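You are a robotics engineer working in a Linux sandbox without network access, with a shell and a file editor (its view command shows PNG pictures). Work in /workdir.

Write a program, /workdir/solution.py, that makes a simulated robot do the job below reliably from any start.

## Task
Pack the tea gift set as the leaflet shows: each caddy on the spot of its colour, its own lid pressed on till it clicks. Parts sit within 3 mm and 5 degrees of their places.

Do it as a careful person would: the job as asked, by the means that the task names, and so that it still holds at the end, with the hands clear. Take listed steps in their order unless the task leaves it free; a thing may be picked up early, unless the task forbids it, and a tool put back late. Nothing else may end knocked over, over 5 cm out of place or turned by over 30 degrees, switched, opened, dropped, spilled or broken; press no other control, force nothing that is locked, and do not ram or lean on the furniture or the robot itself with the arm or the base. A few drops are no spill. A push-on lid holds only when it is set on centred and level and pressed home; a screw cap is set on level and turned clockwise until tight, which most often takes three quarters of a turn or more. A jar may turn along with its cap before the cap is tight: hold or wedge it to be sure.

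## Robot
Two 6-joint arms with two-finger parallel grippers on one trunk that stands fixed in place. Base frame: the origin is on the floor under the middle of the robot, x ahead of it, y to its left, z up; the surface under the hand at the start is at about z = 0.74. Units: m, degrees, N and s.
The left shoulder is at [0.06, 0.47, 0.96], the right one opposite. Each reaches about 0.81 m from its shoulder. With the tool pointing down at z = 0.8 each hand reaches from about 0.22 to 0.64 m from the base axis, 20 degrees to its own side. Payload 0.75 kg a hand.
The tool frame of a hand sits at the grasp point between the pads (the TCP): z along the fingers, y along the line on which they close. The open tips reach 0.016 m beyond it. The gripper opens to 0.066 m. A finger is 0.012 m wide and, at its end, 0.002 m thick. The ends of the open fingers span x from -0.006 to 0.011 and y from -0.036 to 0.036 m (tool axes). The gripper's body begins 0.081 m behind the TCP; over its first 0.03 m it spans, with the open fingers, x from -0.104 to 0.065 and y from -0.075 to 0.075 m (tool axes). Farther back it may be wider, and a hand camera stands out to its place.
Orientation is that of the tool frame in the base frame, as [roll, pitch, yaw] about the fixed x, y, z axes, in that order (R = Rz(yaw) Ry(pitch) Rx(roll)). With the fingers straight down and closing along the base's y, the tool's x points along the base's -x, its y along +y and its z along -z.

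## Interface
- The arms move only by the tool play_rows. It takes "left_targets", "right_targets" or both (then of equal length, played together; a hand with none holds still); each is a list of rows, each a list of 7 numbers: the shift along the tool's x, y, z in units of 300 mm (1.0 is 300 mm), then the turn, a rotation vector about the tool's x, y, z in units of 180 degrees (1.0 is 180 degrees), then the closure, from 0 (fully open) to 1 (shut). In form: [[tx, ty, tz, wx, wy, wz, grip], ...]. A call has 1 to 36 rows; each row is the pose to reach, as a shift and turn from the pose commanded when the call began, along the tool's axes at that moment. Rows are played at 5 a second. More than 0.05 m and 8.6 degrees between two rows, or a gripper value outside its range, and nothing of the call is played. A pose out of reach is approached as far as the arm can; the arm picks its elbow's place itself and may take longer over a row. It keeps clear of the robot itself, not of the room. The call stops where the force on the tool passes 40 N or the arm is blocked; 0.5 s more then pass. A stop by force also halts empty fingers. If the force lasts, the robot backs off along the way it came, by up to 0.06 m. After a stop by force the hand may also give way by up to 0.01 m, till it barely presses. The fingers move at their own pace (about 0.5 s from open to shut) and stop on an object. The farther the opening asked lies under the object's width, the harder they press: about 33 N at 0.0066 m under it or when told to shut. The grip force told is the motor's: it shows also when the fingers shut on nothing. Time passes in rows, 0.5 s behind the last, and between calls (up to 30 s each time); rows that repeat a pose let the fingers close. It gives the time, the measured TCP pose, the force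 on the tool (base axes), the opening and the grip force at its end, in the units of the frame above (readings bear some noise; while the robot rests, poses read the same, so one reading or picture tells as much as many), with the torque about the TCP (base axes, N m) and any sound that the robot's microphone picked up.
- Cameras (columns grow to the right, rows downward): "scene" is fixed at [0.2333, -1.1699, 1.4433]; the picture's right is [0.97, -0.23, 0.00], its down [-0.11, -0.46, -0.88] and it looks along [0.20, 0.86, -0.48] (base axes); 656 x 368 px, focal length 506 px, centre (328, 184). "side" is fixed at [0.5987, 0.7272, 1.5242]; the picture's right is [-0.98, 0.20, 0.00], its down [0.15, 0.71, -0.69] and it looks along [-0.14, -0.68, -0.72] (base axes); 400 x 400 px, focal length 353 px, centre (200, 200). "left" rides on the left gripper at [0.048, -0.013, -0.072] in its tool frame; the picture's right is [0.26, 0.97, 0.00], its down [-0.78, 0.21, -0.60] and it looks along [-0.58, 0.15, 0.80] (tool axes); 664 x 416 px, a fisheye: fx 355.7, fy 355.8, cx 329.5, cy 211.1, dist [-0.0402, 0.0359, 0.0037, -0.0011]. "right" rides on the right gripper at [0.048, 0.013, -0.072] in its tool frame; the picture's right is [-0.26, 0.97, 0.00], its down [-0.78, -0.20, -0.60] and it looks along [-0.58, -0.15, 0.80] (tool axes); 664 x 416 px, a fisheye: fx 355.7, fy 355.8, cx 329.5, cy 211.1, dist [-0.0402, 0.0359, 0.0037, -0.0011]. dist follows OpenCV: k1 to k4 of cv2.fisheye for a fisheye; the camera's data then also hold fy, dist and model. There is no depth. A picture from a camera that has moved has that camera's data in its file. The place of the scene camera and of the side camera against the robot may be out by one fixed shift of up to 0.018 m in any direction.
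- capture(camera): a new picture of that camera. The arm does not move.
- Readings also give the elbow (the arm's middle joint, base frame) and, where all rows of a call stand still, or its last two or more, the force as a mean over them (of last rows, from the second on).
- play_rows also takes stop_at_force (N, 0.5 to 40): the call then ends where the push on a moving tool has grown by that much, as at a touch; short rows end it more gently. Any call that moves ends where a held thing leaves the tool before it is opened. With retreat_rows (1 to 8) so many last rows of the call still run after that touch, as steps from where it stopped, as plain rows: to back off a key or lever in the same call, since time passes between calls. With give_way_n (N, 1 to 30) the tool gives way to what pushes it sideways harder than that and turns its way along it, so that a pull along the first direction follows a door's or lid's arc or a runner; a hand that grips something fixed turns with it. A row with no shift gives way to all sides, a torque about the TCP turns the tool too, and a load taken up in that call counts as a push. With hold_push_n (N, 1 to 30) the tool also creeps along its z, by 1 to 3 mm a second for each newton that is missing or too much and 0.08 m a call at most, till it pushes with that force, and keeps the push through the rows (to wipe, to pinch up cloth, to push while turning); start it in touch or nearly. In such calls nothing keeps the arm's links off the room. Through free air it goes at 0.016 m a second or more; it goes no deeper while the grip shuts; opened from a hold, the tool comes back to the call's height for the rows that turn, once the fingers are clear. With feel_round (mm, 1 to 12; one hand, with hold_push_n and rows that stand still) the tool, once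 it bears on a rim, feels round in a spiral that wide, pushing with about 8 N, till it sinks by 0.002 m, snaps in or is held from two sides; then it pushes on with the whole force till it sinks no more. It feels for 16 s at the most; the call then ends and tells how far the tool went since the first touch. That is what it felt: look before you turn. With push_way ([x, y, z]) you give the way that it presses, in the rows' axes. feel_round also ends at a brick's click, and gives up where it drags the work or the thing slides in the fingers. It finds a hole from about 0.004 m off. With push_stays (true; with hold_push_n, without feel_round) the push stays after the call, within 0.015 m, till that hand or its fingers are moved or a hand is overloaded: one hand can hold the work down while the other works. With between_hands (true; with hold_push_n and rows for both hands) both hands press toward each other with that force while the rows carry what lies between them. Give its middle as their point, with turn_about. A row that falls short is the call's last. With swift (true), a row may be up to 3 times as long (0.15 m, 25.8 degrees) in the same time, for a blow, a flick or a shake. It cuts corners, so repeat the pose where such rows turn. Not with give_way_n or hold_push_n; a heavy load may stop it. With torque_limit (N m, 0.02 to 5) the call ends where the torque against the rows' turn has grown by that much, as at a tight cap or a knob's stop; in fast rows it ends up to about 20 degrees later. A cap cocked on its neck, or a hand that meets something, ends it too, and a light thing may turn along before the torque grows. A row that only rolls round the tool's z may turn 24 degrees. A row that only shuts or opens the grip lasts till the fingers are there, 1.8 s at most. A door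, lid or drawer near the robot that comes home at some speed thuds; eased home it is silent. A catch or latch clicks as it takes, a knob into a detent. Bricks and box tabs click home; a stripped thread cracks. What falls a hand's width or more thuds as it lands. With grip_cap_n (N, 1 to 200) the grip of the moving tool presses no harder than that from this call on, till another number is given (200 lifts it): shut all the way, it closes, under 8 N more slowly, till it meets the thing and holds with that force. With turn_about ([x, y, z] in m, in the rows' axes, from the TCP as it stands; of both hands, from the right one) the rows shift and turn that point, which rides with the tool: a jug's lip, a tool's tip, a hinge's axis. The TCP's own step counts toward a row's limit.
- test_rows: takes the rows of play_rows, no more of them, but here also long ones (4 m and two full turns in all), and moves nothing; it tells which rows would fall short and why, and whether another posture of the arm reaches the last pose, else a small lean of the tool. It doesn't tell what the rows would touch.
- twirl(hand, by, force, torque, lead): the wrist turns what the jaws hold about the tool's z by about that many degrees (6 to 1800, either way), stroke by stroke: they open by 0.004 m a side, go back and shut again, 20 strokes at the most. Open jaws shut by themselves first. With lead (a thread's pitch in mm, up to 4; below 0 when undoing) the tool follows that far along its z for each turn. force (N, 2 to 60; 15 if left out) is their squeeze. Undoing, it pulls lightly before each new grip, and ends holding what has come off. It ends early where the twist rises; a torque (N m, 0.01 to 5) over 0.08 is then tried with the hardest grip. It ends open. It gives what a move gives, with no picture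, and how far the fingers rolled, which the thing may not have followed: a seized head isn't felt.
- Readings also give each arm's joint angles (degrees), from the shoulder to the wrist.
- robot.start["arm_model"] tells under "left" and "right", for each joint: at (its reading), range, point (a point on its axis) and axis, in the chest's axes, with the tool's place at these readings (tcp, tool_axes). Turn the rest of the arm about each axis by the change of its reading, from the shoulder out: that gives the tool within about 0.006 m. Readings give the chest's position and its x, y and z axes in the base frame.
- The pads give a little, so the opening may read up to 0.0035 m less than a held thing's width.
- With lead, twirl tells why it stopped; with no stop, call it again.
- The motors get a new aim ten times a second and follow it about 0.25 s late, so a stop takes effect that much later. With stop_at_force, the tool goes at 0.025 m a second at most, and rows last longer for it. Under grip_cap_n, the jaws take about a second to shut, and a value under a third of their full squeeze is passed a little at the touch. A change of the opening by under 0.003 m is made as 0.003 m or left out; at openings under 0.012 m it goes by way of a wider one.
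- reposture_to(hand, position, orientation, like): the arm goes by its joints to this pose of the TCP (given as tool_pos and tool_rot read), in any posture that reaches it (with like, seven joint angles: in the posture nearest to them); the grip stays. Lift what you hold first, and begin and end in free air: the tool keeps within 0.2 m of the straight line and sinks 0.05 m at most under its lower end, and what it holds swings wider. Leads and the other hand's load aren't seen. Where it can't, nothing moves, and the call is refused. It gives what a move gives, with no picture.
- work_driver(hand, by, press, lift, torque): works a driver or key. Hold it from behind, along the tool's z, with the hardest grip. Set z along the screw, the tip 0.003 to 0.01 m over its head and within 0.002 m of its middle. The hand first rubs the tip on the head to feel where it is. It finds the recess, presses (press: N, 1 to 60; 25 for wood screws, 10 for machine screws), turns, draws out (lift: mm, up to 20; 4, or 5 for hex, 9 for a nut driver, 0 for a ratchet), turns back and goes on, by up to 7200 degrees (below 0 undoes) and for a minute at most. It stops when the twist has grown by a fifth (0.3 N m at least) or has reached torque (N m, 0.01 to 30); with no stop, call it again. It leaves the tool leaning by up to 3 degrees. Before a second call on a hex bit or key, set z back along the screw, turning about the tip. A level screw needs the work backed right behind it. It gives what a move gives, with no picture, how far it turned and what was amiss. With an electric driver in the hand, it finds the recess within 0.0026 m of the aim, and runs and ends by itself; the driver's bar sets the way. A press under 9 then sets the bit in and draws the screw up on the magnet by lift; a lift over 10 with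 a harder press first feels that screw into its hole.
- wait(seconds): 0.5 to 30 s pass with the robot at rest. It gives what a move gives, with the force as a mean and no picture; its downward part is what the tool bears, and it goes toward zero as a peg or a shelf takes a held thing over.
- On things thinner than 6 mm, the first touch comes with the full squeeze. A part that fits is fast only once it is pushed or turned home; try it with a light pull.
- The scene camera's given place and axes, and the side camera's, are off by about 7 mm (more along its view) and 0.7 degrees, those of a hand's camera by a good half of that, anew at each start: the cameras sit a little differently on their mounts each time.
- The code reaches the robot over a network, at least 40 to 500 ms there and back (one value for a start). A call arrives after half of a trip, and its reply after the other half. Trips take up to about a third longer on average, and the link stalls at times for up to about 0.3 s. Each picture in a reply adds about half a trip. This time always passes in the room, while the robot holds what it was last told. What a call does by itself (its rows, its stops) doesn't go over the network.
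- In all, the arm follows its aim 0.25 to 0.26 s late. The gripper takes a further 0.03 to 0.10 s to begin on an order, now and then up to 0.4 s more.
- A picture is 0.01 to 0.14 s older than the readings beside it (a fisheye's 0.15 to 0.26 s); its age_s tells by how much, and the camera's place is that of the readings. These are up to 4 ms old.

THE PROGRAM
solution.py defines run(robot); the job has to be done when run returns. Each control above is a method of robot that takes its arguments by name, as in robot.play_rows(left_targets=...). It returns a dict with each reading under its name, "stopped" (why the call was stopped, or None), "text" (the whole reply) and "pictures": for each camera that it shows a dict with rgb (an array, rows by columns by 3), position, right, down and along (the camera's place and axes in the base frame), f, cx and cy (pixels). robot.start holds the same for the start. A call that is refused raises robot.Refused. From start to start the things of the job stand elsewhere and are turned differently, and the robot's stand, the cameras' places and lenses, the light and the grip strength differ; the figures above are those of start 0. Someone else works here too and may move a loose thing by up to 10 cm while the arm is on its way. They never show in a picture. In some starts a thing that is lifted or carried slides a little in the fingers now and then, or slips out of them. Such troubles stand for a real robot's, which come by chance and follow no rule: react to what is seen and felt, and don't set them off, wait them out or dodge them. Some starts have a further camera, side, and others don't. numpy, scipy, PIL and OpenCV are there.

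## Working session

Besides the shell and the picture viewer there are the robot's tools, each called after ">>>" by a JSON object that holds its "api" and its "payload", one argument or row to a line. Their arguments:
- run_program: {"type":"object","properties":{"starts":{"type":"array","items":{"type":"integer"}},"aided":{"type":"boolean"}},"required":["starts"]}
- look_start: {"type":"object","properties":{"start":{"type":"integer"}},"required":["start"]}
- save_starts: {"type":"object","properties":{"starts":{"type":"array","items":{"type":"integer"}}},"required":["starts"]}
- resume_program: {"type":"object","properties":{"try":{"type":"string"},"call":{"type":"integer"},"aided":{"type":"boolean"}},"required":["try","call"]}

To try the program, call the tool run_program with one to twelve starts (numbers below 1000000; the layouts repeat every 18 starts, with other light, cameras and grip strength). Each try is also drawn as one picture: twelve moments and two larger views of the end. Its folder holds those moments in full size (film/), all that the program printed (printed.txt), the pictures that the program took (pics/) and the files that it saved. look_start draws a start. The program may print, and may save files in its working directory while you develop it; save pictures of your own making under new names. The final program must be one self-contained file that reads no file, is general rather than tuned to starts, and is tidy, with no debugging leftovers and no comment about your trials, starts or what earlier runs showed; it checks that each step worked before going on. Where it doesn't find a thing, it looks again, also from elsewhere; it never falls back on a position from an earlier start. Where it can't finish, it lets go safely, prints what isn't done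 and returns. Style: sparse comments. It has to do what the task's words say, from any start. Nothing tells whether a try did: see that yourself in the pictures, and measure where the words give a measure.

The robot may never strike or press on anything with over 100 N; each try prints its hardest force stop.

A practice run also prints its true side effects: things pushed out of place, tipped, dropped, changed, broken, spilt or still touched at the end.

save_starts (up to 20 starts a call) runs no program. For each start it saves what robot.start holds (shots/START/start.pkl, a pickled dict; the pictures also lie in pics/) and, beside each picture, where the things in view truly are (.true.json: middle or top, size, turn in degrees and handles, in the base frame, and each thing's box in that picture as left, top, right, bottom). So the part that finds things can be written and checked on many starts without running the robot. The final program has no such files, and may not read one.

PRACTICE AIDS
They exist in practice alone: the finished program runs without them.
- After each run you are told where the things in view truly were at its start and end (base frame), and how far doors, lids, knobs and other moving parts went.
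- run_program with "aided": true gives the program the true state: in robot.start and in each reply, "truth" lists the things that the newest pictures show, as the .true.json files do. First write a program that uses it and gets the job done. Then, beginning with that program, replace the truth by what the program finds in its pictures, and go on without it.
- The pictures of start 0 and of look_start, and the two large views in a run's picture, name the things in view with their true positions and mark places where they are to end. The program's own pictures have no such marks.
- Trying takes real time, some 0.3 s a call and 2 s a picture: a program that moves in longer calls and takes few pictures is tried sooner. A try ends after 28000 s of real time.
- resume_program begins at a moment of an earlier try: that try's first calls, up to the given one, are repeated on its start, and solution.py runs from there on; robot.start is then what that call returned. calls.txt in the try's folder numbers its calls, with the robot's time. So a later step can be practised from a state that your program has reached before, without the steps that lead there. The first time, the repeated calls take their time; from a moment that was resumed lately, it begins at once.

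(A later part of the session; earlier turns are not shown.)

```bash
cd /workdir; cat src/k_hands.py
```

```text
# ---------------------------------------------------------------- picking and placing

def misplacement(thing, target):
    """How far a thing is from a place: across, in height at its highest end, and in degrees."""
    T = thing.world
    home = aligned(thing.kind, target.world, T)
    off = apply(T, thing.shape.middle) - apply(home, thing.shape.middle)
    size = thing.shape.high[:2]
    return norm(off[:2]), off[2] + np.abs(T[2, :2]) @ size * (not thing.kind.round), norm(gap(T, home)[3:]) / DEG


def pinched(kind, T):
    """A pose in the hand's frame after the closing fingers have centred the thing."""
    if kind in HOLDERS or kind.round and abs(T[1, 2]) > 0.9:
        across, middle = T[:3, np.abs(T[1, :3]).argmax()], kind.shape.middle
        turn = swing(across, [0, np.sign(across[1]), 0])
        return pose(PAD + turn @ (apply(T, middle) - PAD) * [1, 0, 1], turn @ T[:3, :3]) @ pose(-middle)
    origin, axis = (T[:3, 3], T[:3, 2]) if kind.round else (apply(T, [0, 0, 0.1003]), T[:3, 0])
    grip, turn = origin + axis * (axis @ (PAD - origin)), swing(axis, axis * [1, 0, 1])
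    return pose(grip * [1, 0, 1] + turn @ (T[:3, 3] - grip), turn @ T[:3, :3])


def slide_spread(kind, T, amount=1.0):
    """How a thing held at T may have slid and swung about the pads."""
    carry, stiff = carrying(T[:3, 3] - PAD), 0.4 if kind in HOLDERS else 1.5
    return amount ** 2 * carry @ spread(2, 0.3, 2, stiff, 4, stiff) @ carry.T


class Handler(Scout):
    """Picks things up and sets them down, watching them all the while."""

    def watch(self, arm, thing):
        """Looks at a loose thing; whatever has gone from its place is marked as lost."""
        self.loosen(thing, rest_spread(self, thing.kind, thing.T, 1.5 if thing.kind.round else 0.4) / 2)
        view = self.look(arm)
        if thing.share < 0.6:
            leeway = rest_spread(self, thing.kind, thing.T, 8) + thing.kind.round * spread(0, 0, 3, 7, 7, 0)
            least = 0.4 if over_tray(self.tray, thing.centre[:2]) else 0.65
            if self.better_fit(view, thing, [thing.T], lambda _: leeway, least) is not None:
                self.loosen(thing, leeway)
                self.learn(view)
        if thing.fallen and thing.share > 0.4 and (thing.kind in HOLDERS or thing.kind.family == "lid"):
            self.tell_top(view, thing)
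        for other in self.things:
            near = other.kind in self.wanted and not other.packed and norm(other.centre - view.eye) < 0.25
            other.lost |= near and other.expected > 60 and other.share < 0.15
        thing.lost = thing.share < 0.4
        must(not any(other.lost for other in self.things if other.expected or other is thing), "something has moved")

    def tell_top(self, view, thing):
        """Only its notches show which way up a fallen divider is, and only the shade in its hollow a lid."""
        scene, turned = self.scene(view), Thing(thing.kind, upturned(thing.kind, thing.T))
        if thing.kind.round:
            facing = unit(view.eye - thing.centre) @ thing.T[:3, 2]
            disc = DIRECTIONS * [0.02, 0.02, 0] + (facing > 0) * thing.kind.height * UP
            thing.doubts += facing * hollowness(view, apply(thing.T, disc), scene)
        else:
            edges = Edges(view, turned, [turned, *(other for other in scene if other is not thing)], 3)
            thing.doubts += edges.matched() - Edges(view, thing, scene, 3).matched()
        if thing.doubts > 0 and can_rest(thing.kind, turned.T):
            thing.T, thing.doubts = turned.T, -thing.doubts
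            self.reset(thing, rest_spread(self, thing.kind, thing.T, 2))
            self.learn(view)

    def pick(self, thing, hop):
        arm, hold, top_way = hop.arm, inv(thing.T) @ hop.hand, thing.T[:3, 2]
        if thing.kind in HOLDERS and self.vantage(arm, thing):
            self.watch(arm, thing)
        top = apply(thing.T, thing.shape.skin(0.05))[:, 2].max()
        depth = max(0.012, (top - apply(hop.hand, TIP)[:, 2].min() + 5 * MM) / -hop.hand[2, 2])
        far = backed(hop.hand, min(depth + 0.03, 0.075))
        far[2, 3] += max(0.0, MAT_Z + 0.07 - apply(far, TIP)[:, 2].min())
        arm.grip = closure(OPEN if thing.kind.round else hop.opening + 0.015)
        self.travel(arm, reachable(arm, far))
        self.confirm(thing, hop, hold, top_way)
        arm.grip, arm.low = closure(hop.opening), True
        must(arm.move(reachable(arm, backed(thing.T @ hold, min(depth, 0.05)))), "the approach was stopped")
        self.confirm(thing, hop, hold, top_way)
        must(arm.settle(thing.T @ hold, 1.3 * MM, 1.5 * MM), "the approach was stopped")
        must(norm(arm.miss(thing.T @ hold)) < 4 * MM, "the fingers met something")
        if hop.grip.by_edges:
            must(arm.press(backed(thing.T @ hold, -5 * MM), 2, PAD), "the approach was stopped")
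        rise = rise_for(thing.kind, over_tray(self.tray, thing.centre[:2]))
        self.grasp(arm, thing, hop.grip.width)
        must(arm.move(reachable(arm, shifted(arm.hand.T, rise * UP)), 0.012), "the lift was stopped")
        arm.low = False
        self.check_hold(arm)

    def confirm(self, thing, hop, hold, top_way):
        """Looks at the thing again and makes sure that the planned grip still suits it."""
        self.watch(hop.arm, thing)
        hand = thing.T @ hold
        room = Obstacles(self.standing(thing)).slack(hand, *hand_skin(hop.opening))
        must(hop.arm.joints(hand) is not None and room > -1 * MM and thing.T[:3, 2] @ top_way > 0,
             f"the {thing.kind.name} needs another grip")

    def grasp(self, arm, thing, width):
        arm.jaws(width - 0.008)
        must(abs(arm.width - width) < min(6 * MM, 0.8 * width), f"the fingers missed the {thing.kind.name}")
        thing.T, thing.parent, thing.packed = pinched(thing.kind, inv(arm.hand.T) @ thing.world), arm.hand, False
        arm.held, arm.span = thing, arm.width
        self.reset(thing, slide_spread(thing.kind, thing.T, 0.4))

    def hand_over(self, giver, grips):
        """Passes the held thing to the other hand, which takes it in one of the grips."""
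        thing, taker, obstacles = giver.held, giver.mate, Obstacles(self.standing())
        ways = itertools.islice(meetings(self, giver, thing, inv(thing.T), giver.width, grips), 8)
        T, grip, hold = next((way for way in ways if way_to(giver, way[0] @ inv(thing.T), obstacles)), [None] * 3)
        must(grip, f"the {thing.kind.name} can't be handed over")
        self.travel(giver, T @ inv(thing.T))
        self.loosen(thing, spread(2, 2, 2, 2, 2, 2))
        if self.vantage(taker, thing):
            self.check_hold(giver)
        taker.grip = closure(opening_for(grip.width))
        self.go(taker, backed(thing.world @ hold, 0.065))
        taker.low = True
        for back in (0.035, 0):
            self.check_hold(giver)
            must(taker.settle(backed(thing.world @ hold, back), 1.5 * MM, 1.5 * MM), "the approach was stopped")
        self.grasp(taker, thing, grip.width)
        giver.held, giver.low, taker.low = None, True, False
        giver.jaws(opening_for(giver.width))
        self.withdraw(giver)
        self.loosen(thing, slide_spread(thing.kind, thing.T))
        self.check_hold(taker)
        return taker

    def check_hold(self, arm):
        """Sees how the thing now sits in the fingers, also with the other hand's camera if that is at hand."""
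        thing, helper = arm.held, arm.mate
        must(arm.holds(), f"the {thing.kind.name} has slipped out")
        self.loosen(thing, slide_spread(thing.kind, thing.T, 0.15 if thing.kind.round else 0.3))
        for eye in [arm] * (thing.kind not in HOLDERS) + [helper] * (helper not in self.parked):
            self.follow_slide(arm, self.look(eye))
            must(thing.share > 0.25, f"the {thing.kind.name} isn't seen in the hand")

    def follow_slide(self, arm, view):
        thing = arm.held
        starts = [thing.T]
        if thing.share < 0.6:
            view.weigh()
            shifts = lattice((-0.02, -0.02), (0.021, 0.021), 0.004)
            slides = np.array([pose(PAD + [x, 0, z], rot_y(turn)) @ pose(-PAD) @ thing.T
                               for x, z in shifts for turn in range(-40, 41, 4)])
            starts.append(slides[agreement([view], thing.shape, arm.hand.T @ slides).argmax()])
        T = self.better_fit(view, thing, starts, lambda start: slide_spread(thing.kind, start, 2), 0.55)
        if T is not None:
            thing.T = T
            self.reset(thing, slide_spread(thing.kind, T, 0.5))
            self.learn(view)

    def over(self, arm, target, height):
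        """The hand's pose that has its load at a height over the target."""
        thing = arm.held
        return shifted(aligned(thing.kind, target.world, thing.world), height * UP) @ inv(thing.T)

    def carry(self, arm, target, rise):
        """Brings the held thing over the target, in a stance from which it can be set down."""
        thing = arm.held
        for _ in range(3):
            obstacles, opening = Obstacles(self.standing()), opening_for(arm.width)
            hand = stance(arm, thing.kind, target.world, inv(thing.T), opening, rise, obstacles, 1.5 * MM)[1]
            must(hand is not None, f"the {thing.kind.name} can't be set down in this grip")
            self.travel(arm, shifted(hand, rise * UP))
            if not thing.kind.round and arm.holds():
                self.vantage(arm.mate, thing)
            self.check_hold(arm)
            hand = self.over(arm, target, 0)
            if arm.joints(hand) is not None and obstacles.slack(hand, *hand_skin(opening)) > -2 * MM:
                return
        raise Trouble(f"the {thing.kind.name} keeps sliding")

    def line_up(self, arm, target, height, within):
        for slack in (1.3, 1.3, 1.5, 2):
            must(arm.settle(self.over(arm, target, height), within, 1.5 * MM), "the descent was stopped")
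            self.check_hold(arm)
            if arm.miss(self.over(arm, target, height))[0] < slack * within:
                return
        raise Trouble(f"the {arm.held.kind.name} can't be lined up")

    def lowered(self, arm, target, height):
        """Like over, but keeping the fine turn of the wrist."""
        marks = arm.marks().mean(0)
        return shifted(arm.hand.T, apply(self.over(arm, target, height), marks) - apply(arm.hand.T, marks))

    def set_down(self, arm, target, within):
        """Brings the held thing to a hair over the target: once it touches, the soft arm can't steer it."""
        must(arm.settle(self.over(arm, target, 2.1 * MM), within, 1.3 * MM), "the descent was stopped")

    def slot_in(self, arm, target, above, entered):
        thing = arm.held
        # Rubbing at the end far from the fingers, a divider would swing in them and wedge.
        side = np.sign((inv(target.world) @ arm.hand.T)[0, 3]) * (thing.kind in HOLDERS)
        nearer = Frame(pose([0.8 * MM * side, 0, 0]), target)
        entry, leeway = (nearer, 4 * MM) if thing.kind is SHORT else (target, 6 * MM)
        self.line_up(arm, entry, above, 0.9 * MM)
        must(arm.move(self.lowered(arm, entry, entered), 0.004, free=False), "the descent was stopped")
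        self.jolt(0.4)
        self.check_hold(arm)
        must(misplacement(thing, target)[1] < entered + leeway, f"the {thing.kind.name} doesn't go in")
        for force in (3, 6, 12):
            hand = self.over(arm, nearer, 0)
            if arm.joints(hand) is None:
                hand = self.lowered(arm, nearer, 0)
            must(arm.press(hand, force, thing.T[:3, 3]), "the descent was stopped")
            self.jolt(0.5)
            self.check_hold(arm)
            _, up, turn = misplacement(thing, target)
            arm.rest()
            if up < 3 * MM:
                return
            must(turn < 5, f"the {thing.kind.name} has caught on something")
        raise Trouble(f"the {thing.kind.name} jams")

    def press_on(self, arm, target):
        self.line_up(arm, target, 12.5 * MM, 0.8 * MM)
        lid, caddy, home = arm.held, target.parent, self.lowered(arm, target, 0)
        if caddy.share < 0.3:
            leeway = rest_spread(self, caddy.kind, caddy.T, 3)
            T = self.better_fit(self.look(arm), caddy, [caddy.T], lambda _: leeway, 0.4)
            if T is not None and norm(gap(T, caddy.T)[:3]) > 2.5 * MM:
                self.loosen(caddy, leeway)
                raise Trouble(f"the {caddy.kind.name} has been pushed aside")
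        arm.sounds = ""
        for force in (12, 20, 27):
            if arm.clicked() or not arm.press(home, force, lid.T[:3, 3]):
                break
        self.jolt(0.4)
        must(arm.clicked(), f"the {lid.kind.name} doesn't click")
        arm.rest()

    def place(self, arm, target, final):
        kind = arm.held.kind
        self.carry(arm, target, rise_for(kind, final))
        arm.low = True
        if final and kind.family == "lid":
            self.press_on(arm, target)
        elif kind in HOLDERS and tilt_of(target.world) < 5:
            self.slot_in(arm, target, *((0.035, 0.022) if final else (0.016, 0.005)))
        elif final and kind is COVER:
            self.slot_in(arm, target, 0.037, 0.022)
        else:
            self.line_up(arm, target, 6 * MM, 2.5 * MM)
            self.set_down(arm, target, 0.7 * MM if final else 3 * MM)

    def deliver(self, arm, target, final):
        """Brings the held thing home on the target, trying again as long as it stays in the hand."""
        for _ in range(2):
            try:
                return self.place(arm, target, final)
            except Trouble:
                self.recover(arm)
                if not arm.held:
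                    raise
        self.place(arm, target, final)

    def set_aside(self, arm):
        """Stands the held thing where there is room, or failing that lays it down as it is."""
        thing, obstacles = arm.held, Obstacles(self.standing())
        targets = resting_places(self, thing, arm)[:40]
        for k, T in enumerate(itertools.chain(targets, laid_poses(self, thing, obstacles))):
            if stance(arm, thing.kind, T, inv(thing.T), opening_for(arm.width), 0.03, obstacles)[1] is not None:
                self.deliver(arm, Frame(T), False)
                self.release(arm, Frame(T))
                thing.lost = thing.fallen = k >= len(targets)
                return
        raise Trouble(f"the {thing.kind.name} can't be put down")

    def let_go(self, arm, target):
        thing, T = arm.held, arm.held.world
        arm.jaws(opening_for(arm.width + 2 * MM))
        thing.parent, arm.held = None, None
        thing.T = aligned(thing.kind, target.world, T)
        thing.T[:2, 3] = T[:2, 3]
        self.reset(thing, self.leeway(thing, 1.5 if tilt_of(T) < 45 else 5))

    def release(self, arm, target, within=np.inf):
        """Lets go and draws back; a thing that has come to stand off the target is shifted first."""
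        thing, width, pads = arm.held, arm.width + 1 * MM, apply(inv(arm.held.T), PAD)
        self.let_go(arm, target)
        for _ in range(4 * (within < 1)):
            self.look(arm)
            if thing.share < 0.45 or misplacement(thing, target)[0] < within:
                break
            arm.settle(shifted(arm.hand.T, apply(thing.T, pads) - apply(arm.hand.T, PAD)), 3.5 * MM, 2.5 * MM)
            self.grasp(arm, thing, width)
            must(arm.settle(shifted(arm.hand.T, 3 * MM * UP), 3 * MM, 1.8 * MM), "the lift was stopped")
            self.set_down(arm, target, 0.6 * MM)
            self.let_go(arm, target)
            within += 0.2 * MM
        self.withdraw(arm)
        self.jolt(0.3)
        for eye in (arm, arm.mate):
            if eye not in self.parked:
                self.look(eye)

    def leeway(self, thing, across):
        """How far a thing may be from where it was let go; one that goes into slots may also have stuck."""
        if thing.kind.round:
            return rest_spread(self, thing.kind, thing.T, across)
        return spread(across, across, *[1.3 * across] * 3, 1)

    def withdraw(self, arm):
        must(arm.move(reachable(arm, backed(arm.hand.T, 0.05)), 0.012), "the hand can't draw back")
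        arm.low = False

    def recover(self, arm):
        """After a trouble: gives up a lost load, and gets the hand and what it holds into free air."""
        if arm.held and not arm.holds():
            thing, arm.held = arm.held, None
            thing.T, thing.parent, thing.lost, thing.fallen = thing.world, None, True, True
        if not arm.synced:
            self.jolt(3)
        if arm.low and arm.held:
            lowest = apply(arm.held.world, arm.held.shape.skin(0.05))[:, 2].min()
            rise = max(0.02, MAT_Z + FLOOR * MM + rise_for(arm.held.kind, True) - lowest)
            arm.settle(reachable(arm, shifted(arm.hand.T, rise * UP)), 6 * MM, 5 * MM)
        elif arm.low:
            arm.jaws(min(OPEN, arm.width + 0.016))
            self.withdraw(arm)
        arm.low = False
        arm.sync()

    def tidy(self):
        """Gets both hands empty and into free air."""
        for arm in self.arms:
            self.recover(arm)
            if arm.held:
                self.set_aside(arm)
```

```bash
cd /workdir; cat src/h_plan.py; cat st.sh; cat exp/log.py
```

```text
# ---------------------------------------------------------------- grips and ways

TIP = np.array([(-1.2, 0, 16.75), (8.8, 0, 16.75)]) * MM
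SPARE = 16 * MM
SHARES = np.linspace(0, 1, 41)[1:]
PALM_SKIN = PALM.skin(0.018)
FINGER_SKINS = {sign: shape.skin(0.006) for sign, shape in FINGERS.items()}


class Grip:
    """The hand's pose in a thing's frame, the thing's width there, and how much the grip is disliked."""

    def __init__(self, R, point, width, cost, by_tips=True, frame=pose()):
        T = pose(np.multiply(point, MM) - R @ PAD, R)
        if by_tips:
            T[2, 3] += point[2] * MM - apply(T, TIP)[:, 2].min()
        self.T, self.width, self.cost = frame @ T, width * MM, cost
        self.from_above, self.by_edges = tilt_of(self.T) > 120, by_tips and abs(self.T[2, 1]) > 0.99


def grips_for(kind, tumbled=False):
    def dislike(lean):
        return (lean / 50) ** 2 + 0.3 * (lean < 0)

    leans = (0, 10, 20, 28, 35, 41, 47, 53, -15, -30, -45)
    if kind is COVER:
        return [Grip(rot_x(across) @ tool(0, along), (0, 0, 98.5), 12, dislike(along) + (across / 35) ** 2, False)
                for along in (0, 15, 28, 40, 50, -20, -35) for across in (0, 15, -15, 28, -28, 38, -38)]
    if not kind.round:
        offsets = (33, -33, -50, -84, -100, -110, 100) if kind is LONG else (26, -26, -38, -48)
        grips = [Grip(tool(0, lean), (x, 0, z), 3, dislike(lean) + abs(x) / 100 + (z - 19) / 4)
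                 for lean in leans for x in offsets for z in (19, 23)[:1 + (lean > 40)]]
        flat = pose(kind.shape.middle, rot_x(90))
        return grips + [Grip(tool(0, lean), (x, 0, 3.5), 31.7, 1 + 3 * dislike(lean) + abs(x) / 200, frame=flat)
                        for lean in (0, 15, 28, 40, -20) for x in ((40, 95, -40, -95) if kind is LONG else (42, -42))
                        if tumbled]
    width, lid = 2000 * kind.shape.high[0] - (kind is CUP), kind.family == "lid"
    grips = [Grip(tool(0, lean), (0, 0, 3 if lid else 34), width, dislike(lean)) for lean in leans]
    if kind.family == "caddy":
        grips += [Grip(tool(0, lean), (0, 0, 40), width, dislike(lean) + 0.7) for lean in (28, 35, 41, 47)]
    if tumbled:
        grips += [Grip(tool(0, lean), (0, 0, 7 if lid else 25), width, 1, False)
                  for lean in (70, 90, 110, 130, -70, -90, -110, -130)]
        upended = pose(kind.height * UP, rot_x(180))
        grips += [Grip(tool(0, lean), (0, 0, 3 if lid else 18), width, 1.5, frame=upended) for lean in (0, 20, 35, 47)]
        # What has rolled against a wall can only be taken by its ends.
        rim, length = kind.shape.cones[0, 4] / MM - 6, kind.height / MM
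        grips += [Grip(tool(0, 90, roll), (-rim, 0, length / 2), length, 2, False) for roll in (90, -90)]
    return grips


def hand_skin(opening):
    """Points on the hand, and the room that each should keep."""
    points = np.vstack([PALM_SKIN, *(skin + [0, sign * opening / 2, 0] for sign, skin in FINGER_SKINS.items())])
    return points, 1 * MM + 0.045 * (TIP[0, 2] - points[:, 2])


class Obstacles:
    def __init__(self, bodies):
        self.bodies = [(inv(body.world), body.shape) for body in bodies]

    def slack(self, T, points, margins):
        """The least room beyond their margins that points carried at T keep, up to 2 cm."""
        points, least = apply(T, points), 0.02
        low, high = points.min(0), points.max(0)
        for back, shape in self.bodies:
            centre, extent = apply(back, (low + high) / 2), np.abs(back[:3, :3]) @ (high - low) / 2 + 0.03
            if np.all(centre + extent > shape.low) and np.all(centre - extent < shape.high):
                local = apply(back, points)
                near = np.all((local > shape.low - 0.03) & (local < shape.high + 0.03), 1)
                if near.any():
                    least = min(least, (shape.distance(local[near]) - margins[near]).min())
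        return least


def awkwardness(q):
    """Grows near the wrist's singularity, the ends of the joints' ranges and the end of the reach."""
    over = np.maximum([(26 - q[4] / DEG) / 14, (abs(q[5]) / DEG - 125) / 40, (abs(q[3]) / DEG - 100) / 40,
                       (42 - q[2] / DEG) / 14, (q[2] / DEG - 135) / 20, (q[1] / DEG - 58) / 9], 0)
    return np.square(over).sum() + 0.25 * (q[3] / (90 * DEG)) ** 2 + 0.05 * abs(q[5])


def backed(T, distance):
    return T @ pose([0, 0, -distance])


def reachable(arm, T):
    """T, drawn toward the shoulder as far as the reach asks."""
    wrist = arm.wrist(T)
    return shifted(T, -unit(wrist * [1, 1, 0]) * 1.1 * max(0.0, norm(wrist) - SPAN + 0.005))


def opening_for(width, spare=SPARE):
    return min(OPEN, width + spare)


def stance(arm, kind, T, hold, opening, rise, obstacles, grace=0.0):
    """The cost and pose of the best way to have the hand at hold on the kind at T, with room to come and go."""
    options = []
    for yaw in range(0, 360, 15 if kind.round else 180):
        hand = T @ pose(R=rot_z(yaw)) @ hold
        if hand[2, 2] < -0.3 and norm(arm.wrist(hand)) < SPAN:
            joints = [arm.joints(hand, 0.003 - grace), arm.joints(shifted(hand, rise * UP), 0.002 - grace),
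                      arm.joints(reachable(arm, backed(hand, 0.06)))]
            if all(q is not None for q in joints):
                options.append((sum(map(awkwardness, joints)) / 3, hand))
    best, skin = (np.inf, None), hand_skin(opening)
    for cost, hand in sorted(options, key=lambda option: option[0]):
        if cost >= best[0]:
            break
        room = obstacles.slack(hand, *skin)
        for later in (backed(hand, 0.02), backed(hand, 0.045), shifted(hand, 0.025 * UP)):
            room = room if room < -grace else min(room, obstacles.slack(later, *skin))
        ample = 1.5 * MM if kind.family == "lid" else 4 * MM
        cost += np.square(max(0.0, 1 - room / ample))
        if room >= -grace and cost < best[0]:
            best = cost, hand
    return best


def smooth(u):
    u = np.clip(u, 0, 1)
    return u * u * (3 - 2 * u)


def paced(path, step):
    """The joint path cut into rows that start and end gently."""
    path = np.array(path)
    places = np.array([chain(q)[2][:3, 3] for q in path])
    effort = np.maximum(np.linalg.norm(np.diff(places, axis=0), axis=1) / step,
                        (np.abs(np.diff(path, axis=0)) / [1, 1, 1, 1.3, 1.3, 1.5]).max(1) / (150 * step * DEG))
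    total = np.concatenate([[0], np.cumsum(effort + 1e-6)])
    marks = eased(math.ceil(total[-1]) + 1) * total[-1]
    return list(np.column_stack([np.interp(marks, total, column) for column in path.T]))


def plateau(ramp):
    return smooth(SHARES / ramp) * smooth((1 - SHARES) / ramp)


def progress(lifted):
    return smooth((SHARES - 0.15) / 0.7) if lifted else SHARES


def arcs(start, end):
    """Joint paths from start to end, the flattest first."""
    for lift, tuck in ((0, 0), (4, 0), (9, 0), (15, 0), (23, 0), (33, 0), (45, 0), (25, 20), (40, 30), (55, 45)):
        path = start + np.outer(progress(lift), end - start)
        path[:, 1] -= lift * DEG * plateau(0.3)
        path[:, 2] += tuck * DEG * plateau(0.4)
        if np.all((path > LIMITS[:, 0]) & (path < LIMITS[:, 1])) or not lift:
            yield list(path)


def level_arcs(arm, start, end):
    """Joint paths on which the wrist keeps one height and the hand tips no more than it has to, the lowest first."""
    first, last = arm.true(start), arm.true(end)
    change = last[:3, :3] @ first[:3, :3].T
    tipping = swing(change.T @ UP, UP)
    twist = heading((change @ tipping.T)[:, 0])
    polar = np.array([(heading(wrist), norm(wrist[:2]), wrist[2]) for wrist in (arm.wrist(first), arm.wrist(last))])
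    lifts = (*np.arange(0, 0.08, 0.01), 0.09, 0.11, 0.14, 0.18)
    for lift, tuck, turn in itertools.product(lifts, (0, 0.05, 0.1), (twist, twist - math.copysign(360, twist))):
        path = []
        for share, raised in zip(progress(lift), plateau(0.3) * (lift > 0)):
            azimuth, radius, height = polar[0] + share * (polar[1] - polar[0])
            height += raised * (polar[:, 2].max() + lift - height)
            radius = min(radius - raised * tuck, math.sqrt(SPAN ** 2 - height ** 2))
            wrist = arm.base[:3, 3] + rot_z(azimuth) @ [radius, 0, height]
            R = rot_z(share * turn) @ rot(share * rotvec(tipping)) @ first[:3, :3]
            path.append(arm.joints(backed(pose(wrist, R), -LINKS[5, 2]), -0.004))
        if all(q is not None for q in path) and np.abs(np.diff(path, axis=0)).max() < 35 * DEG:
            yield path


def paths(arm, T, level):
    """Joint paths to T: plain arcs first, then arcs with a straight rise before and a straight descent after."""
    here = arm.true(arm.q)
    for rises in ((0, 0), (0.04, 0), (0, 0.04), (0.04, 0.04), (0.09, 0.09)):
        out, back = (arm.line(H, reachable(arm, shifted(H, rise * UP)), 0.012) for H, rise in zip((here, T), rises))
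        if out and back:
            for arc in level_arcs(arm, out[-1], back[-1]) if level else arcs(out[-1], back[-1]):
                yield [*out, *arc, *back[::-1], arm.joints(T)]


def way_to(arm, T, obstacles):
    """Joint rows that take the hand and its load to T through free air, or None."""
    if arm.joints(T) is None:
        return None
    points, margins = hand_skin(arm.width)
    if arm.held:
        load = apply(arm.held.T, arm.held.shape.skin(0.015))
        points, margins = np.vstack([points, load]), np.concatenate([margins, np.full(len(load), 2 * MM)])
    ends = [(H, obstacles.slack(H, points, margins) - 3 * MM, apply(H, points)[:, 2].min() - 3 * MM)
            for H in (arm.true(arm.q), T)]

    def clear(H, steep):
        need, floor = 0.014, MAT_Z + (0.085 if steep else 0.075)
        for end, room, low in ends:
            away = norm(H[:2, 3] - end[:2, 3])
            swept = np.linalg.norm((apply(H, arm.marks()) - apply(end, arm.marks()))[:, :2], axis=1).max()
            need = min(need, room + 0.15 * away)
            floor = min(floor, low + max(0.0, 3 * (swept - 0.005) if steep else away - 0.025))
        return apply(H, points)[:, 2].min() >= floor and obstacles.slack(H, points, margins) >= need

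    # A load may slide and hang lower than it is thought to, so it rises and comes down steeply where it can.
    for level, steep in ((True, True), (True, False)) * bool(arm.held) + ((False, False),):
        for path in paths(arm, T, level):
            if all(clear(arm.true(q), steep) for q in path[::2] + path[1::2]):
                return paced([arm.q, *path], 0.025 if arm.held else 0.035)
    return None


def viewpoint(arm, target, distance, turn=0, lean=0, roll=0, floor=0.14):
    """A pose from which the hand's camera sees the target, with the hand at least floor above the mat."""
    for extra in range(0, 60, 5):
        R = tool(heading(target - arm.shoulder) + turn, lean + extra, roll)
        T = pose(target - distance * R @ rot_y(-24) @ UP - R @ arm.mount[:3, 3], R)
        T[2, 3] += max(0.0, MAT_Z + floor - apply(T, hand_skin(OPEN)[0])[:, 2].min())
        if arm.joints(T, 0.004) is not None:
            return T
    return None


# One pick and place; onward lists the grips in which the other hand is to take the thing over.
Hop = collections.namedtuple("Hop", "cost arm grip hand opening target final onward")


def rise_for(kind, packed):
    """How far a thing goes straight up from, or down to, its place."""
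    if kind is COVER:
        return 0.072 if packed else 0.03
    return 0.042 if packed and kind.family != "lid" else 0.03


def free_places(world, thing):
    """Level places on the mat with room around them for a round thing."""
    places = apply(world.mat.T, spatial(lattice((-0.15, -0.42), (0.151, 0.421), 0.025)))
    room = np.full(len(places), 0.06)
    for other in world.standing(thing):
        if other.kind not in (TABLE, MAT):
            for height in (0.006, 0.03):
                room = np.minimum(room, other.shape.distance(apply(inv(other.world), places + height * UP)))
    return places[room > 0.036], room[room > 0.036]


def resting_places(world, thing, arm):
    """Poses in which the thing can stand for now, those handiest for the arm first."""
    if thing.kind in HOLDERS:
        return [holder.T for holder in world.all("holder")
                if holder.kind is HOLDERS[thing.kind] and not taken(holder.centre[None], world.standing(thing))[0]]
    if thing.kind is COVER:
        return [thing.origin]
    places = free_places(world, thing)[0]
    return [pose(place) for place in places[np.argsort(np.abs(np.linalg.norm(places - arm.shoulder, axis=1) - 0.47))]]


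def laid_poses(world, thing, obstacles):
    """Poses in which a held thing, tilted as it is, can be laid down with room around it."""
    load = thing.shape.skin(0.015)
    for aside in np.linspace(0.3, 0.58, 800):
        x, y, yaw = RANDOM.uniform((-0.15, -aside, -90), (0.15, aside, 90))
        R = rot_z(yaw) @ thing.world[:3, :3]
        T = pose(apply(world.mat.T, [x, y, 0]) - [*(R @ thing.shape.middle)[:2], (load @ R[2]).min()], R)
        if obstacles.slack(shifted(T, 8 * MM * UP), load, np.zeros(len(load))) > 7 * MM:
            yield T


def meetings(world, giver, thing, hold, width, grips):
    """Ways for the other hand to take a thing over in free air: its pose, the grip and the hold; the best first."""
    taker, obstacles = giver.mate, Obstacles(world.standing(thing))
    fingers = [Frame(hold @ pose([0, sign * opening_for(width) / 2, 0]), None, FINGERS[sign]) for sign in (-1, 1)]
    hand, yaws = Obstacles([Frame(hold, None, PALM), *fingers]), range(0, 360, 30 if thing.kind.round else 180)
    holds = [(grip, pose(R=rot_z(yaw)) @ grip.T) for grip in grips for yaw in yaws]
    holds = [(grip, H) for grip, H in holds
             if all(hand.slack(backed(H, back), *hand_skin(opening_for(grip.width))) > 6 * MM for back in (0, 0.04))]
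    options, load = [], thing.shape.skin(0.03)
    low, high = (-70, 0, -180, 0.38, -0.08, 0.87), (70, 80, 180, 0.5, 0.08, 0.97)
    for turn, lean, roll, *place in RANDOM.uniform(low, high, (2500, 6)):
        T = pose(place, tool(heading(place - giver.shoulder) + turn, lean, roll)) @ inv(hold)
        given = giver.joints(T @ hold, 0.01)
        for k in RANDOM.permutation(len(holds))[:0 if given is None else 12]:
            grip, H = holds[k]
            taken_at = [taker.joints(backed(T @ H, back), 0.01) for back in (0, 0.07)]
            if all(q is not None for q in taken_at):
                apart = giver.sign * (backed(T @ hold, 0.2) - backed(T @ H, 0.2))[1, 3]
                cost = sum(map(awkwardness, [given, *taken_at])) + grip.cost + 8 * place[2] - 4 * apart
                options.append((cost, T, grip, H))
    for _, T, grip, H in sorted(options, key=lambda option: option[0]):
        rooms = [obstacles.slack(T @ at, *hand_skin(OPEN)) for at in (hold, H)]
        if min(*rooms, obstacles.slack(T, load, np.zeros(len(load)))) > 0.018:
            yield T, grip, H


class Routes:
    """The ways in which a thing can get to a goal; spare is the room between it and the fingers that come for it."""

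    def __init__(self, world, thing, goal, whim=0.0, spare=SPARE):
        self.world, self.thing, self.goal, self.spare = world, thing, goal, spare
        self.obstacles, self.tumbled = Obstacles(world.standing(thing)), tilt_of(thing.T) > 45
        self.keys = list(itertools.product(world.arms, grips_for(thing.kind, self.tumbled)))
        self.dislike = {key: key[1].cost + RANDOM.uniform(0, whim) for key in self.keys}
        self.there = self.rated(goal, self.keys, over_tray(world.tray, goal[:2, 3]))
        self.here = self.rated(thing.T, self.keys, over_tray(world.tray, thing.centre[:2]), spare)

    def rated(self, T, keys, packed=False, spare=SPARE):
        """The cost and the hand's pose for each arm and grip that works on the thing at T, the best first."""
        kind = self.thing.kind
        rating = {(arm, grip): stance(arm, kind, T, grip.T, opening_for(grip.width, spare), rise_for(kind, packed),
                                      self.obstacles) for arm, grip in keys}
        return dict(sorted(((key, value) for key, value in rating.items() if value[1] is not None),
                           key=lambda item: item[1][0] + self.dislike[item[0]]))

    def hop(self, key, cost, target, onward=()):
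        arm, grip = key
        return Hop(cost + self.here[key][0], arm, grip, self.here[key][1], opening_for(grip.width, self.spare),
                   target, target is self.goal, onward)

    def best(self):
        """The first hop of the best way, or None."""
        if not (self.here and self.there):
            return None
        is_round = self.thing.kind.round
        hops = [self.hop(key, cost + self.dislike[key], self.goal) for key, (cost, _) in self.there.items()
                if key in self.here and not (is_round and self.tumbled)]
        if is_round and all(hop.cost >= 1.6 for hop in hops):
            hops += self.relays(bool(hops))
        return min(hops, key=lambda hop: hop.cost, default=None) or next(self.handovers(), None)

    def relays(self, optional):
        """Hops to places where a better grip can be had."""
        here, there, thing = self.here, self.there, self.thing
        places, room = free_places(self.world, thing)
        strain = sum(np.maximum(np.linalg.norm(places - next(iter(keys))[0].shoulder, axis=1) - 0.58, 0) ** 2
                     for keys in (here, there))
        righting = [key for key in here if key[1].from_above]
        hops, tried = [], []
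        for place in places[np.argsort(20 * strain - 10 * room + 0.3 * np.linalg.norm(places - thing.centre, axis=1))]:
            if len(tried) >= (5 if optional or hops else 14) or (thing.kind.family == "lid" and not righting):
                break
            if any(norm(place - other) < 0.04 for other in tried):
                continue
            tried.append(place)
            if righting:
                targets, firsts, seconds = [pose(place)], righting[:6], list(there)[:3]
            else:
                targets = lying_poses(thing.kind, self.world, place[None, :2])[::3]
                firsts, seconds = list(here)[:3], [key for key in self.keys if 115 < tilt_of(key[1].T) < 140]
            for target in targets:
                put, taken_up = self.rated(target, firsts), self.rated(target, seconds)
                later = [cost + self.dislike[key] + there.get(key, [0])[0] for key, (cost, _) in taken_up.items()]
                hops += [self.hop(key, cost + 0.5 * self.dislike[key] + min(later) + 1.5, target)
                         for key, (cost, _) in put.items() if later]
        return hops

    def handovers(self):
        """Hops in which the other hand takes the thing over, to the goal or else to a resting place."""
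        ends = (True, False) if self.thing.fallen or self.thing.kind.round else (True,)
        for final, (giver, grip) in itertools.product(ends, list(self.here)[:6]):
            taker = giver.mate
            keys = [key for key in self.keys if key[0] is taker and key[1].from_above]
            for target in [self.goal] if final else resting_places(self.world, self.thing, taker)[:3]:
                onward = [key[1] for key in self.rated(target, keys, final)]
                if next(meetings(self.world, giver, self.thing, grip.T, grip.width, onward), None):
                    yield self.hop((giver, grip), 0, target, onward)
#!/bin/bash
for r in runs/$1*; do echo "== $r"; grep -E "DROP|TRAY|HAND OVER|handed|SET ASIDE|MAKE ROOM|TROUBLE|NOT SEATED|STOP|CRASH|FINISH|REFUSED|FOUND" $r/dev.txt | tail -n +2 | sed 's/the commanded pose is now the measured one//; s/play_rows stopped in //' | cut -c1-${2:-150} | awk '{k=$0; sub(/^\[[^]]*\] /,"",k); if(k!=p) print; p=k}' | head -${3:-14}; done


# ---- dev only
import pickle, os, re, time, traceback
np.set_printoptions(precision=1, suppress=True, linewidth=200)
START = int((re.findall(r'start(\d+)', os.getcwd()) or [0])[-1])
import sys
def tag(name):
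    f=sys._getframe(2); N=[]
    while f: N.append(f.f_code.co_name); f=f.f_back
    return (name,*[n for n in N[::-1] if n in ('survey','search','pick','place','recover','inspect','watch','travel','settle','jaws','check_hold','carry','line_up','press','rest','release','withdraw','park','sync','sits','vantage','audit')])
class Rec:
    def __init__(s, r): s.r, s.start, s.log, s.truth, s.t = r, r.start, [], {}, 0
    def __getattr__(s, n):
        def call(**k):
            try: rep = getattr(s.r, n)(**k)
            except s.r.Refused as e:
                say('REFUSED', n, e); raise
            s.log.append((n, k, {**rep, 'tag': tag(n), 'pictures': {c: {a: b for a, b in p.items() if a != 'rgb'} for c, p in (rep.get('pictures') or {}).items()}}))
            s.t = rep.get('time', s.t)
            if rep.get('truth'): s.truth = rep['truth']
            if rep.get('stopped'): say('STOP', n, rep['stopped'])
            extra = [l for l in rep['text'].split('\n') if not re.match(r'\s*(time|stops so far|left[_ ]|right[_ ]|chest|picture|truth|(left|right) joints allow|$)', l)]
            if extra and n != 'capture': say('TEXT', ' | '.join(extra)[:160])
            return rep
        return call if n != 'Refused' else s.r.Refused
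OUT = open('dev.txt', 'w') if 'NOFILE' not in globals() else None
def say(*a):
    line = f'[{POS.i if "POS" in globals() else len(REC.log)} {REC.t:.0f}s] ' + ' '.join(map(str, a))
    if OUT: OUT.write(line + '\n'); OUT.flush()
    else: print(line)
def mmdeg(g): return np.r_[g[:3] / MM, g[3:] / DEG].round(1)
def wrap(cls, name, after=None, before=None):
    f = getattr(cls, name)
    def g(self, *a, **k):
        b = before(self, *a, **k) if before else None
        try: r = f(self, *a, **k)
        except Trouble as e:
            pass
            raise
        if after: after(self, b, r, *a, **k)
        return r
    setattr(cls, name, g)
def truth_gap(w, th):
    C = [t for t in REC.truth or [] if all(x in t['name'] for x in th.kind.name.split()) and ('lid' in t['name']) == (th.kind.family == 'lid')]
    if not C: return ''
    o = w.tray.T[:3, 3] + 0; true = np.array([.54 + .05 * round((o[0] - .54) / .05), -.02 + .05 * round((o[1] + .02) / .05), MAT_Z])
    c = apply(inv(w.tray.T), th.centre) + true; t = min(C, key=lambda t: norm(t['centre'] - c))
    return f"est-true {((c - t['centre']) / MM).round(1)} tilt {tilt_of(th.world):.1f}/{t['tilt']}"
def held_state(w, b, r, arm):
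    th = arm.held; say(' hold', f'{th.matched}/{th.expected}', 'moved', mmdeg(gap(th.T, b)), f'w {arm.width * 1e3:.1f}', truth_gap(w, th))
def released(w, b, r, arm, target, *a):
    say(' released', f'{b.matched}/{b.expected}', 'off', mmdeg(gap(b.T, aligned(b.kind, target.world, b.T))), truth_gap(w, b))
wrap(Handler, 'pick', before=lambda w, th, hop: say('PICK', th.kind.name, hop.arm.side, f'lean {180 - tilt_of(hop.grip.T):.0f} x {hop.grip.T[0, 3] * 1e3:.0f} cost {hop.cost:.1f}', 'HANDOVER' * bool(hop.onward), f'open {hop.opening * 1e3:.0f} tilt {tilt_of(th.T):.0f}', 'final' if hop.final else f'relay {(hop.target[:3, 3] * 1e3).round()}', 'at', (th.centre * 1e3).round(), 'q', (hop.arm.joints(hop.hand) / DEG).round()))
wrap(Handler, 'watch', before=lambda w, arm, th: th.T, after=lambda w, b, r, arm, th: say(' watch', f'{th.matched}/{th.expected}', 'moved', mmdeg(gap(th.T, b)), truth_gap(w, th)))
wrap(Handler, 'check_hold', before=lambda w, arm: arm.held.T, after=held_state)
wrap(Handler, 'release', before=lambda w, arm, *a: arm.held, after=released)
wrap(Handler, 'grasp', before=lambda w, arm, th, wd: sys._getframe(2).f_code.co_name == 'release' and say('ADJUST', th.kind.name, f'{th.matched}/{th.expected}', mmdeg(gap(th.T, aligned(th.kind, sys._getframe(2).f_locals['target'].world, th.T)))[:3], truth_gap(w, th)))
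wrap(Packer, 'read_tray', after=lambda w, b, r: say('MAT', mmdeg(gap(w.mat.T, w.tray.T @ pose([-.055, 0, 0]))), w.colours, 'worst', sorted([(truth_gap(w, t), t.kind.name) for t in w.things if t.kind in w.wanted and truth_gap(w, t)], key=lambda e: -max(abs(float(x)) for x in re.findall(r'-?[\d.]+', e[0].split('[')[1].split(']')[0])))[:3]))
wrap(Packer, 'finish', before=lambda w: say('FINISH', 'MB', __import__('resource').getrusage(0).ru_maxrss // 1024, 'unfilled', [p.kind.name for p in w.unfilled()], 'failures', sum(p.failures for s in w.steps for p in s), 'lag', [((a.lag - LAG) / DEG).round(1).tolist() for a in w.arms], 'tray moved', w.tray and mmdeg(gap(w.tray.T, w.mat.T @ pose([.055, 0, 0])))))
wrap(Packer, 'sits', after=lambda w, b, r, th, goal: say('SITS' if r else 'NOT SEATED', th.kind.name, np.array(misplacement(th, goal)) * [1e3, 1e3, 1], f'{th.matched}/{th.expected}', truth_gap(w, th)))
_must = must
def must(c, o):
    if not c: say('TROUBLE', o)
    _must(c, o)
wrap(Scout, 'discover', before=lambda w, *a, **k: (set(t for t in w.things if not t.lost), time.process_time()), after=lambda w, b, r, *a, **k: say('FOUND', [(t.kind.name[:8], *(t.centre[:2] * 1e3).round().astype(int).tolist(), round(tilt_of(t.T))) for t in w.things if t not in b[0] and not t.lost and t.kind in w.wanted], 'missing', [k.name for k in w.missing()], f'{time.process_time() - b[1]:.0f}s'))
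wrap(Arm, 'settle', before=lambda a, *x, **k: len(REC.log), after=lambda a, b, r, T, *x, **k: say('  settle', len(REC.log) - b, np.array(a.miss(T)) / MM, mmdeg(gap(a.hand.T, T))[3:]))
wrap(Scout, 'vantage', after=lambda w, b, r, arm, th: say(' vantage', arm.side, th.kind.name, r, (arm.hand.T[:3, 3] * 1e3).round()))
wrap(Packer, 'audit', after=lambda w, b, r: say('AUDIT', [(p.kind.name[:7], round(misplacement(p.thing, p)[0] * 1e3, 1), f'{p.thing.matched}/{p.thing.expected}') for s in w.steps for p in s if p.thing in w.things]))
wrap(Arm, 'press', after=lambda a, b, r, T, F, p: say('  press', F, mmdeg(gap(a.hand.T, T)), 'F', a.reply.get(a.side + '_mean force'), 'q', (a.q / DEG).round()))
wrap(Arm, 'rest', before=lambda a: a.hand.T, after=lambda a, b, r: say('  rest', mmdeg(gap(a.hand.T, b))))
wrap(Arm, 'jaws', before=lambda a, o: a.hand.T, after=lambda a, b, r, o: say('  jaws', f'{o * 1e3:.0f} -> {a.width * 1e3:.1f}', a.reply[a.side + '_finger_force'], mmdeg(gap(a.hand.T, b))))
_work = Packer.work
def work(w):
    try: _work(w)
    except Trouble: raise
    except Exception:
        say('CRASH', ' / '.join(l.strip() for l in traceback.format_exc().split('\n') if 'File' in l or l[:1] not in ' ')[-700:]); raise
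Packer.work = work
_run = run
def run(robot):
    global REC
    REC = Rec(robot)
    try: _run(REC)
    except Exception:
        say('CRASH', ' / '.join(l.strip() for l in traceback.format_exc().split('\n') if 'File' in l or l[:1] not in ' ')[-700:]); print('CRASH')
    finally:
        if OUT: pickle.dump((robot.start, REC.log), open('calls.pkl', 'wb')); pickle.dump(SNAPS, open('snaps.pkl', 'wb'))
SNAPS = []
def kind_key(th):
    return next((k for k, v in globals().items() if v is th.kind), None) or next(f'{n}[{k!r}]' if n != 'HOLDERS' else f'HOLDERS[{"LONG" if k is LONG else "SHORT"}]' for n in ('CADDIES', 'CLOSED', 'LIDS', 'HOLDERS') for k, v in globals()[n].items() if v is th.kind)
def snap(w, b, r, view):
    if not hasattr(view, 'call'): return
    held = [a.held for a in w.arms]
    SNAPS.append(dict(call=view.call, now=POS.i if 'POS' in globals() else len(REC.log), side=view.arm.side, gain=view.gain, camera=view.frame.T, hand=view.frame.parent.T, fingers=[f.T for f in view.fingers],
                      other=[f.world for f in view.arm.mate.body()], things=[(kind_key(t), t.world, t.expected, t.matched, t in held, bool(t.packed), t.lost) for t in w.surroundings + w.things]))
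wrap(World, 'learn', after=snap)
wrap(World, 'view', after=lambda w, b, r, *a: setattr(r, 'call', POS.i if 'POS' in globals() else len(REC.log)))
wrap(Scout, 'follow_tray', before=lambda w, v: (w.tray.T, w.tray.matched, w.tray.expected), after=lambda w, b, r, v: w.tray.T is not b[0] and say('TRAY', b[1:], mmdeg(gap(w.tray.T, b[0]))))
```

```bash
cd /workdir; ./st.sh 033 200 12 | grep -v truth | head -90
```

```text
== runs/033_start4075
[72 211s] TROUBLE something has moved
[76 222s] FOUND [('short di', 466, -120, 0)] missing [] 4s
[171 463s] TROUBLE the green caddy can't be set down in this grip
[624 1376s] FINISH MB 612 unfilled [] failures 2 lag [[[-0.0, -0.2, 0.2, -0.2, -0.1, -0.2], [-0.0, -0.0, 0.1, 0.1, 0.1, 0.1]], [[-0.1, -0.2, 0.4, -0.0, -0.2, -0.2], [-0.1, -0.1, 0.1, 0.1, 0.0, -0.1]]]
== runs/033_start5012
[154 420s] TROUBLE something has moved
[160 433s] FOUND [('blue cad', 456, 378, 0)] missing [] 3s
[526 1225s] NOT SEATED blue caddy [2.5 0.2 0.1] 31/40 
[601 1378s] FINISH MB 612 unfilled [] failures 1 lag [[[-0.0, -0.4, 0.0, -0.0, -0.2, 0.0], [0.1, -0.1, 0.2, 0.2, 0.1, 0.2]], [[0.1, -0.1, 0.0, -0.1, -0.1, 0.0], [0.2, 0.1, 0.1, 0.0, 0.1, 0.1]]] tray m
== runs/033_start5016
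[275 574s] TROUBLE something has moved
[282 594s] FOUND [('black ca', 387, 55, 0)] missing [] 3s
[582 1126s] FINISH MB 616 unfilled [] failures 1 lag [[[-0.0, -0.0, -0.1, -0.1, -0.0, 0.0], [-0.1, 0.1, 0.0, 0.0, 0.1, 0.1]], [[-0.0, -0.0, 0.1, 0.0, 0.0, -0.1], [-0.0, 0.1, -0.0, 0.2, 0.1, 0.0]]] tra
== runs/033_start5017
[565 1114s] NOT SEATED orange caddy [3.3 0.1 0. ] 40/45 
[621 1235s] FINISH MB 612 unfilled [] failures 0 lag [[[-0.0, -0.3, -0.1, -0.1, 0.0, -0.1], [-0.1, -0.0, 0.1, 0.1, 0.1, 0.1]], [[0.0, -0.1, -0.0, 0.0, -0.0, -0.1], [0.1, 0.1, 0.0, 0.1, 0.3, 0.1]]] tra
== runs/033_start5018
[374 918s] TROUBLE the black lid needs another grip
[386 963s] NOT SEATED orange caddy [2.5 0.  0. ] 32/52 
[428 1051s] TROUBLE there is no way to pack the black lid
[434 1066s] FOUND [('black li', 311, 394, 1)] missing [] 6s
[444 1106s] TROUBLE the black lid needs another grip
[635 1533s] FINISH MB 612 unfilled [] failures 3 lag [[[-0.0, -0.3, 0.1, -0.1, -0.3, -0.3], [-0.1, -0.0, 0.3, 0.2, -0.1, -0.0]], [[-0.0, -0.0, -0.0, -0.1, 0.1, -0.2], [0.0, 0.0, -0.1, 0.1, 0.2, -0.0]]
== runs/033_start5019
[580 1103s] NOT SEATED blue caddy [3.8 0.2 0. ] 45/57 
[638 1222s] FINISH MB 618 unfilled [] failures 0 lag [[[-0.0, -0.2, -0.1, -0.1, -0.1, -0.1], [0.0, 0.2, -0.0, 0.1, 0.2, 0.1]], [[0.0, 0.2, -0.3, -0.1, -0.1, -0.2], [-0.0, 0.3, -0.1, 0.2, 0.1, -0.0]]] 
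== runs/033_start5020
[564 1090s] FINISH MB 612 unfilled [] failures 0 lag [[[0.1, -0.2, 0.0, -0.1, 0.0, 0.2], [0.1, -0.2, 0.1, 0.1, 0.2, 0.3]], [[0.1, -0.1, 0.1, 0.0, -0.2, -0.1], [0.1, 0.1, 0.2, 0.1, 0.1, 0.2]]] tray mov
== runs/033_start5021
[65 159s] FOUND [('short di', 459, 29, 0)] missing [] 19s
[610 1166s] FINISH MB 649 unfilled [] failures 0 lag [[[-0.1, -0.1, -0.1, -0.1, -0.2, -0.1], [-0.1, 0.0, 0.2, 0.0, 0.1, 0.1]], [[-0.1, 0.1, 0.0, -0.1, -0.1, -0.3], [-0.0, 0.1, 0.1, 0.0, 0.0, -0.0]]] t
== runs/033_start5023
[207 516s] STOP row 8 (left hand): the held thing left the tool; 
[207 516s] TROUBLE the left arm was stopped on its way
[215 534s] FOUND [('green ca', 377, 235, 90)] missing [] 13s
[524 1218s] STOP row 8 (right hand): the held thing left the tool; 
[524 1218s] TROUBLE the right arm was stopped on its way
[532 1231s] FOUND [('cup', 409, -190, 88)] missing [] 5s
[653 1531s] FINISH MB 612 unfilled [] failures 2 lag [[[-0.0, -0.1, -0.0, -0.0, -0.1, -0.0], [-0.0, 0.1, 0.0, -0.0, -0.0, 0.1]], [[0.1, -0.1, -0.0, -0.1, -0.0, -0.1], [-0.0, 0.0, 0.0, 0.0, 0.1, 0.1]]]
== runs/033_start5025
[380 815s] TROUBLE the black lid needs another grip
[393 866s] NOT SEATED blue caddy [2.5 0.1 0. ] 40/51 
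[393 866s] TROUBLE there is no way to pack the blue caddy
[400 885s] FOUND [('blue cad', 623, 12, 0)] missing [] 10s
[407 918s] TROUBLE there is no way to pack the blue caddy
[414 937s] FOUND [('blue cad', 622, 12, 0)] missing [] 9s
[419 965s] TROUBLE there is no way to pack the blue caddy
[426 986s] FOUND [('blue cad', 623, 12, 0)] missing [] 6s
[431 1011s] TROUBLE there is no way to pack the blue caddy
[438 1033s] FOUND [('blue cad', 623, 12, 0)] missing [] 9s
[443 1061s] TROUBLE there is no way to pack the blue caddy
[450 1080s] FOUND [('blue cad', 622, 12, 0)] missing [] 9s
== runs/033_start5029
[528 1246s] FINISH MB 612 unfilled [] failures 0 lag [[[-0.1, -0.1, 0.1, -0.1, -0.0, -0.1], [-0.0, 0.0, 0.1, 0.1, 0.1, 0.1]], [[-0.0, -0.3, 0.4, -0.1, -0.1, -0.1], [-0.0, -0.1, 0.2, 0.1, 0.0, 0.0]]] t
== runs/033_start5031
[151 369s] TROUBLE something has moved
[155 382s] FOUND [('blue cad', 437, 282, 0)] missing [] 2s
[295 662s] TROUBLE the orange lid needs another grip
[594 1207s] FINISH MB 612 unfilled [] failures 2 lag [[[0.0, -0.2, -0.0, -0.1, 0.0, -0.1], [0.1, -0.0, 0.0, 0.2, 0.2, 0.0]], [[0.0, -0.2, 0.1, -0.1, -0.1, -0.1], [0.1, 0.0, 0.3, 0.0, 0.0, 0.0]]] tray 
```

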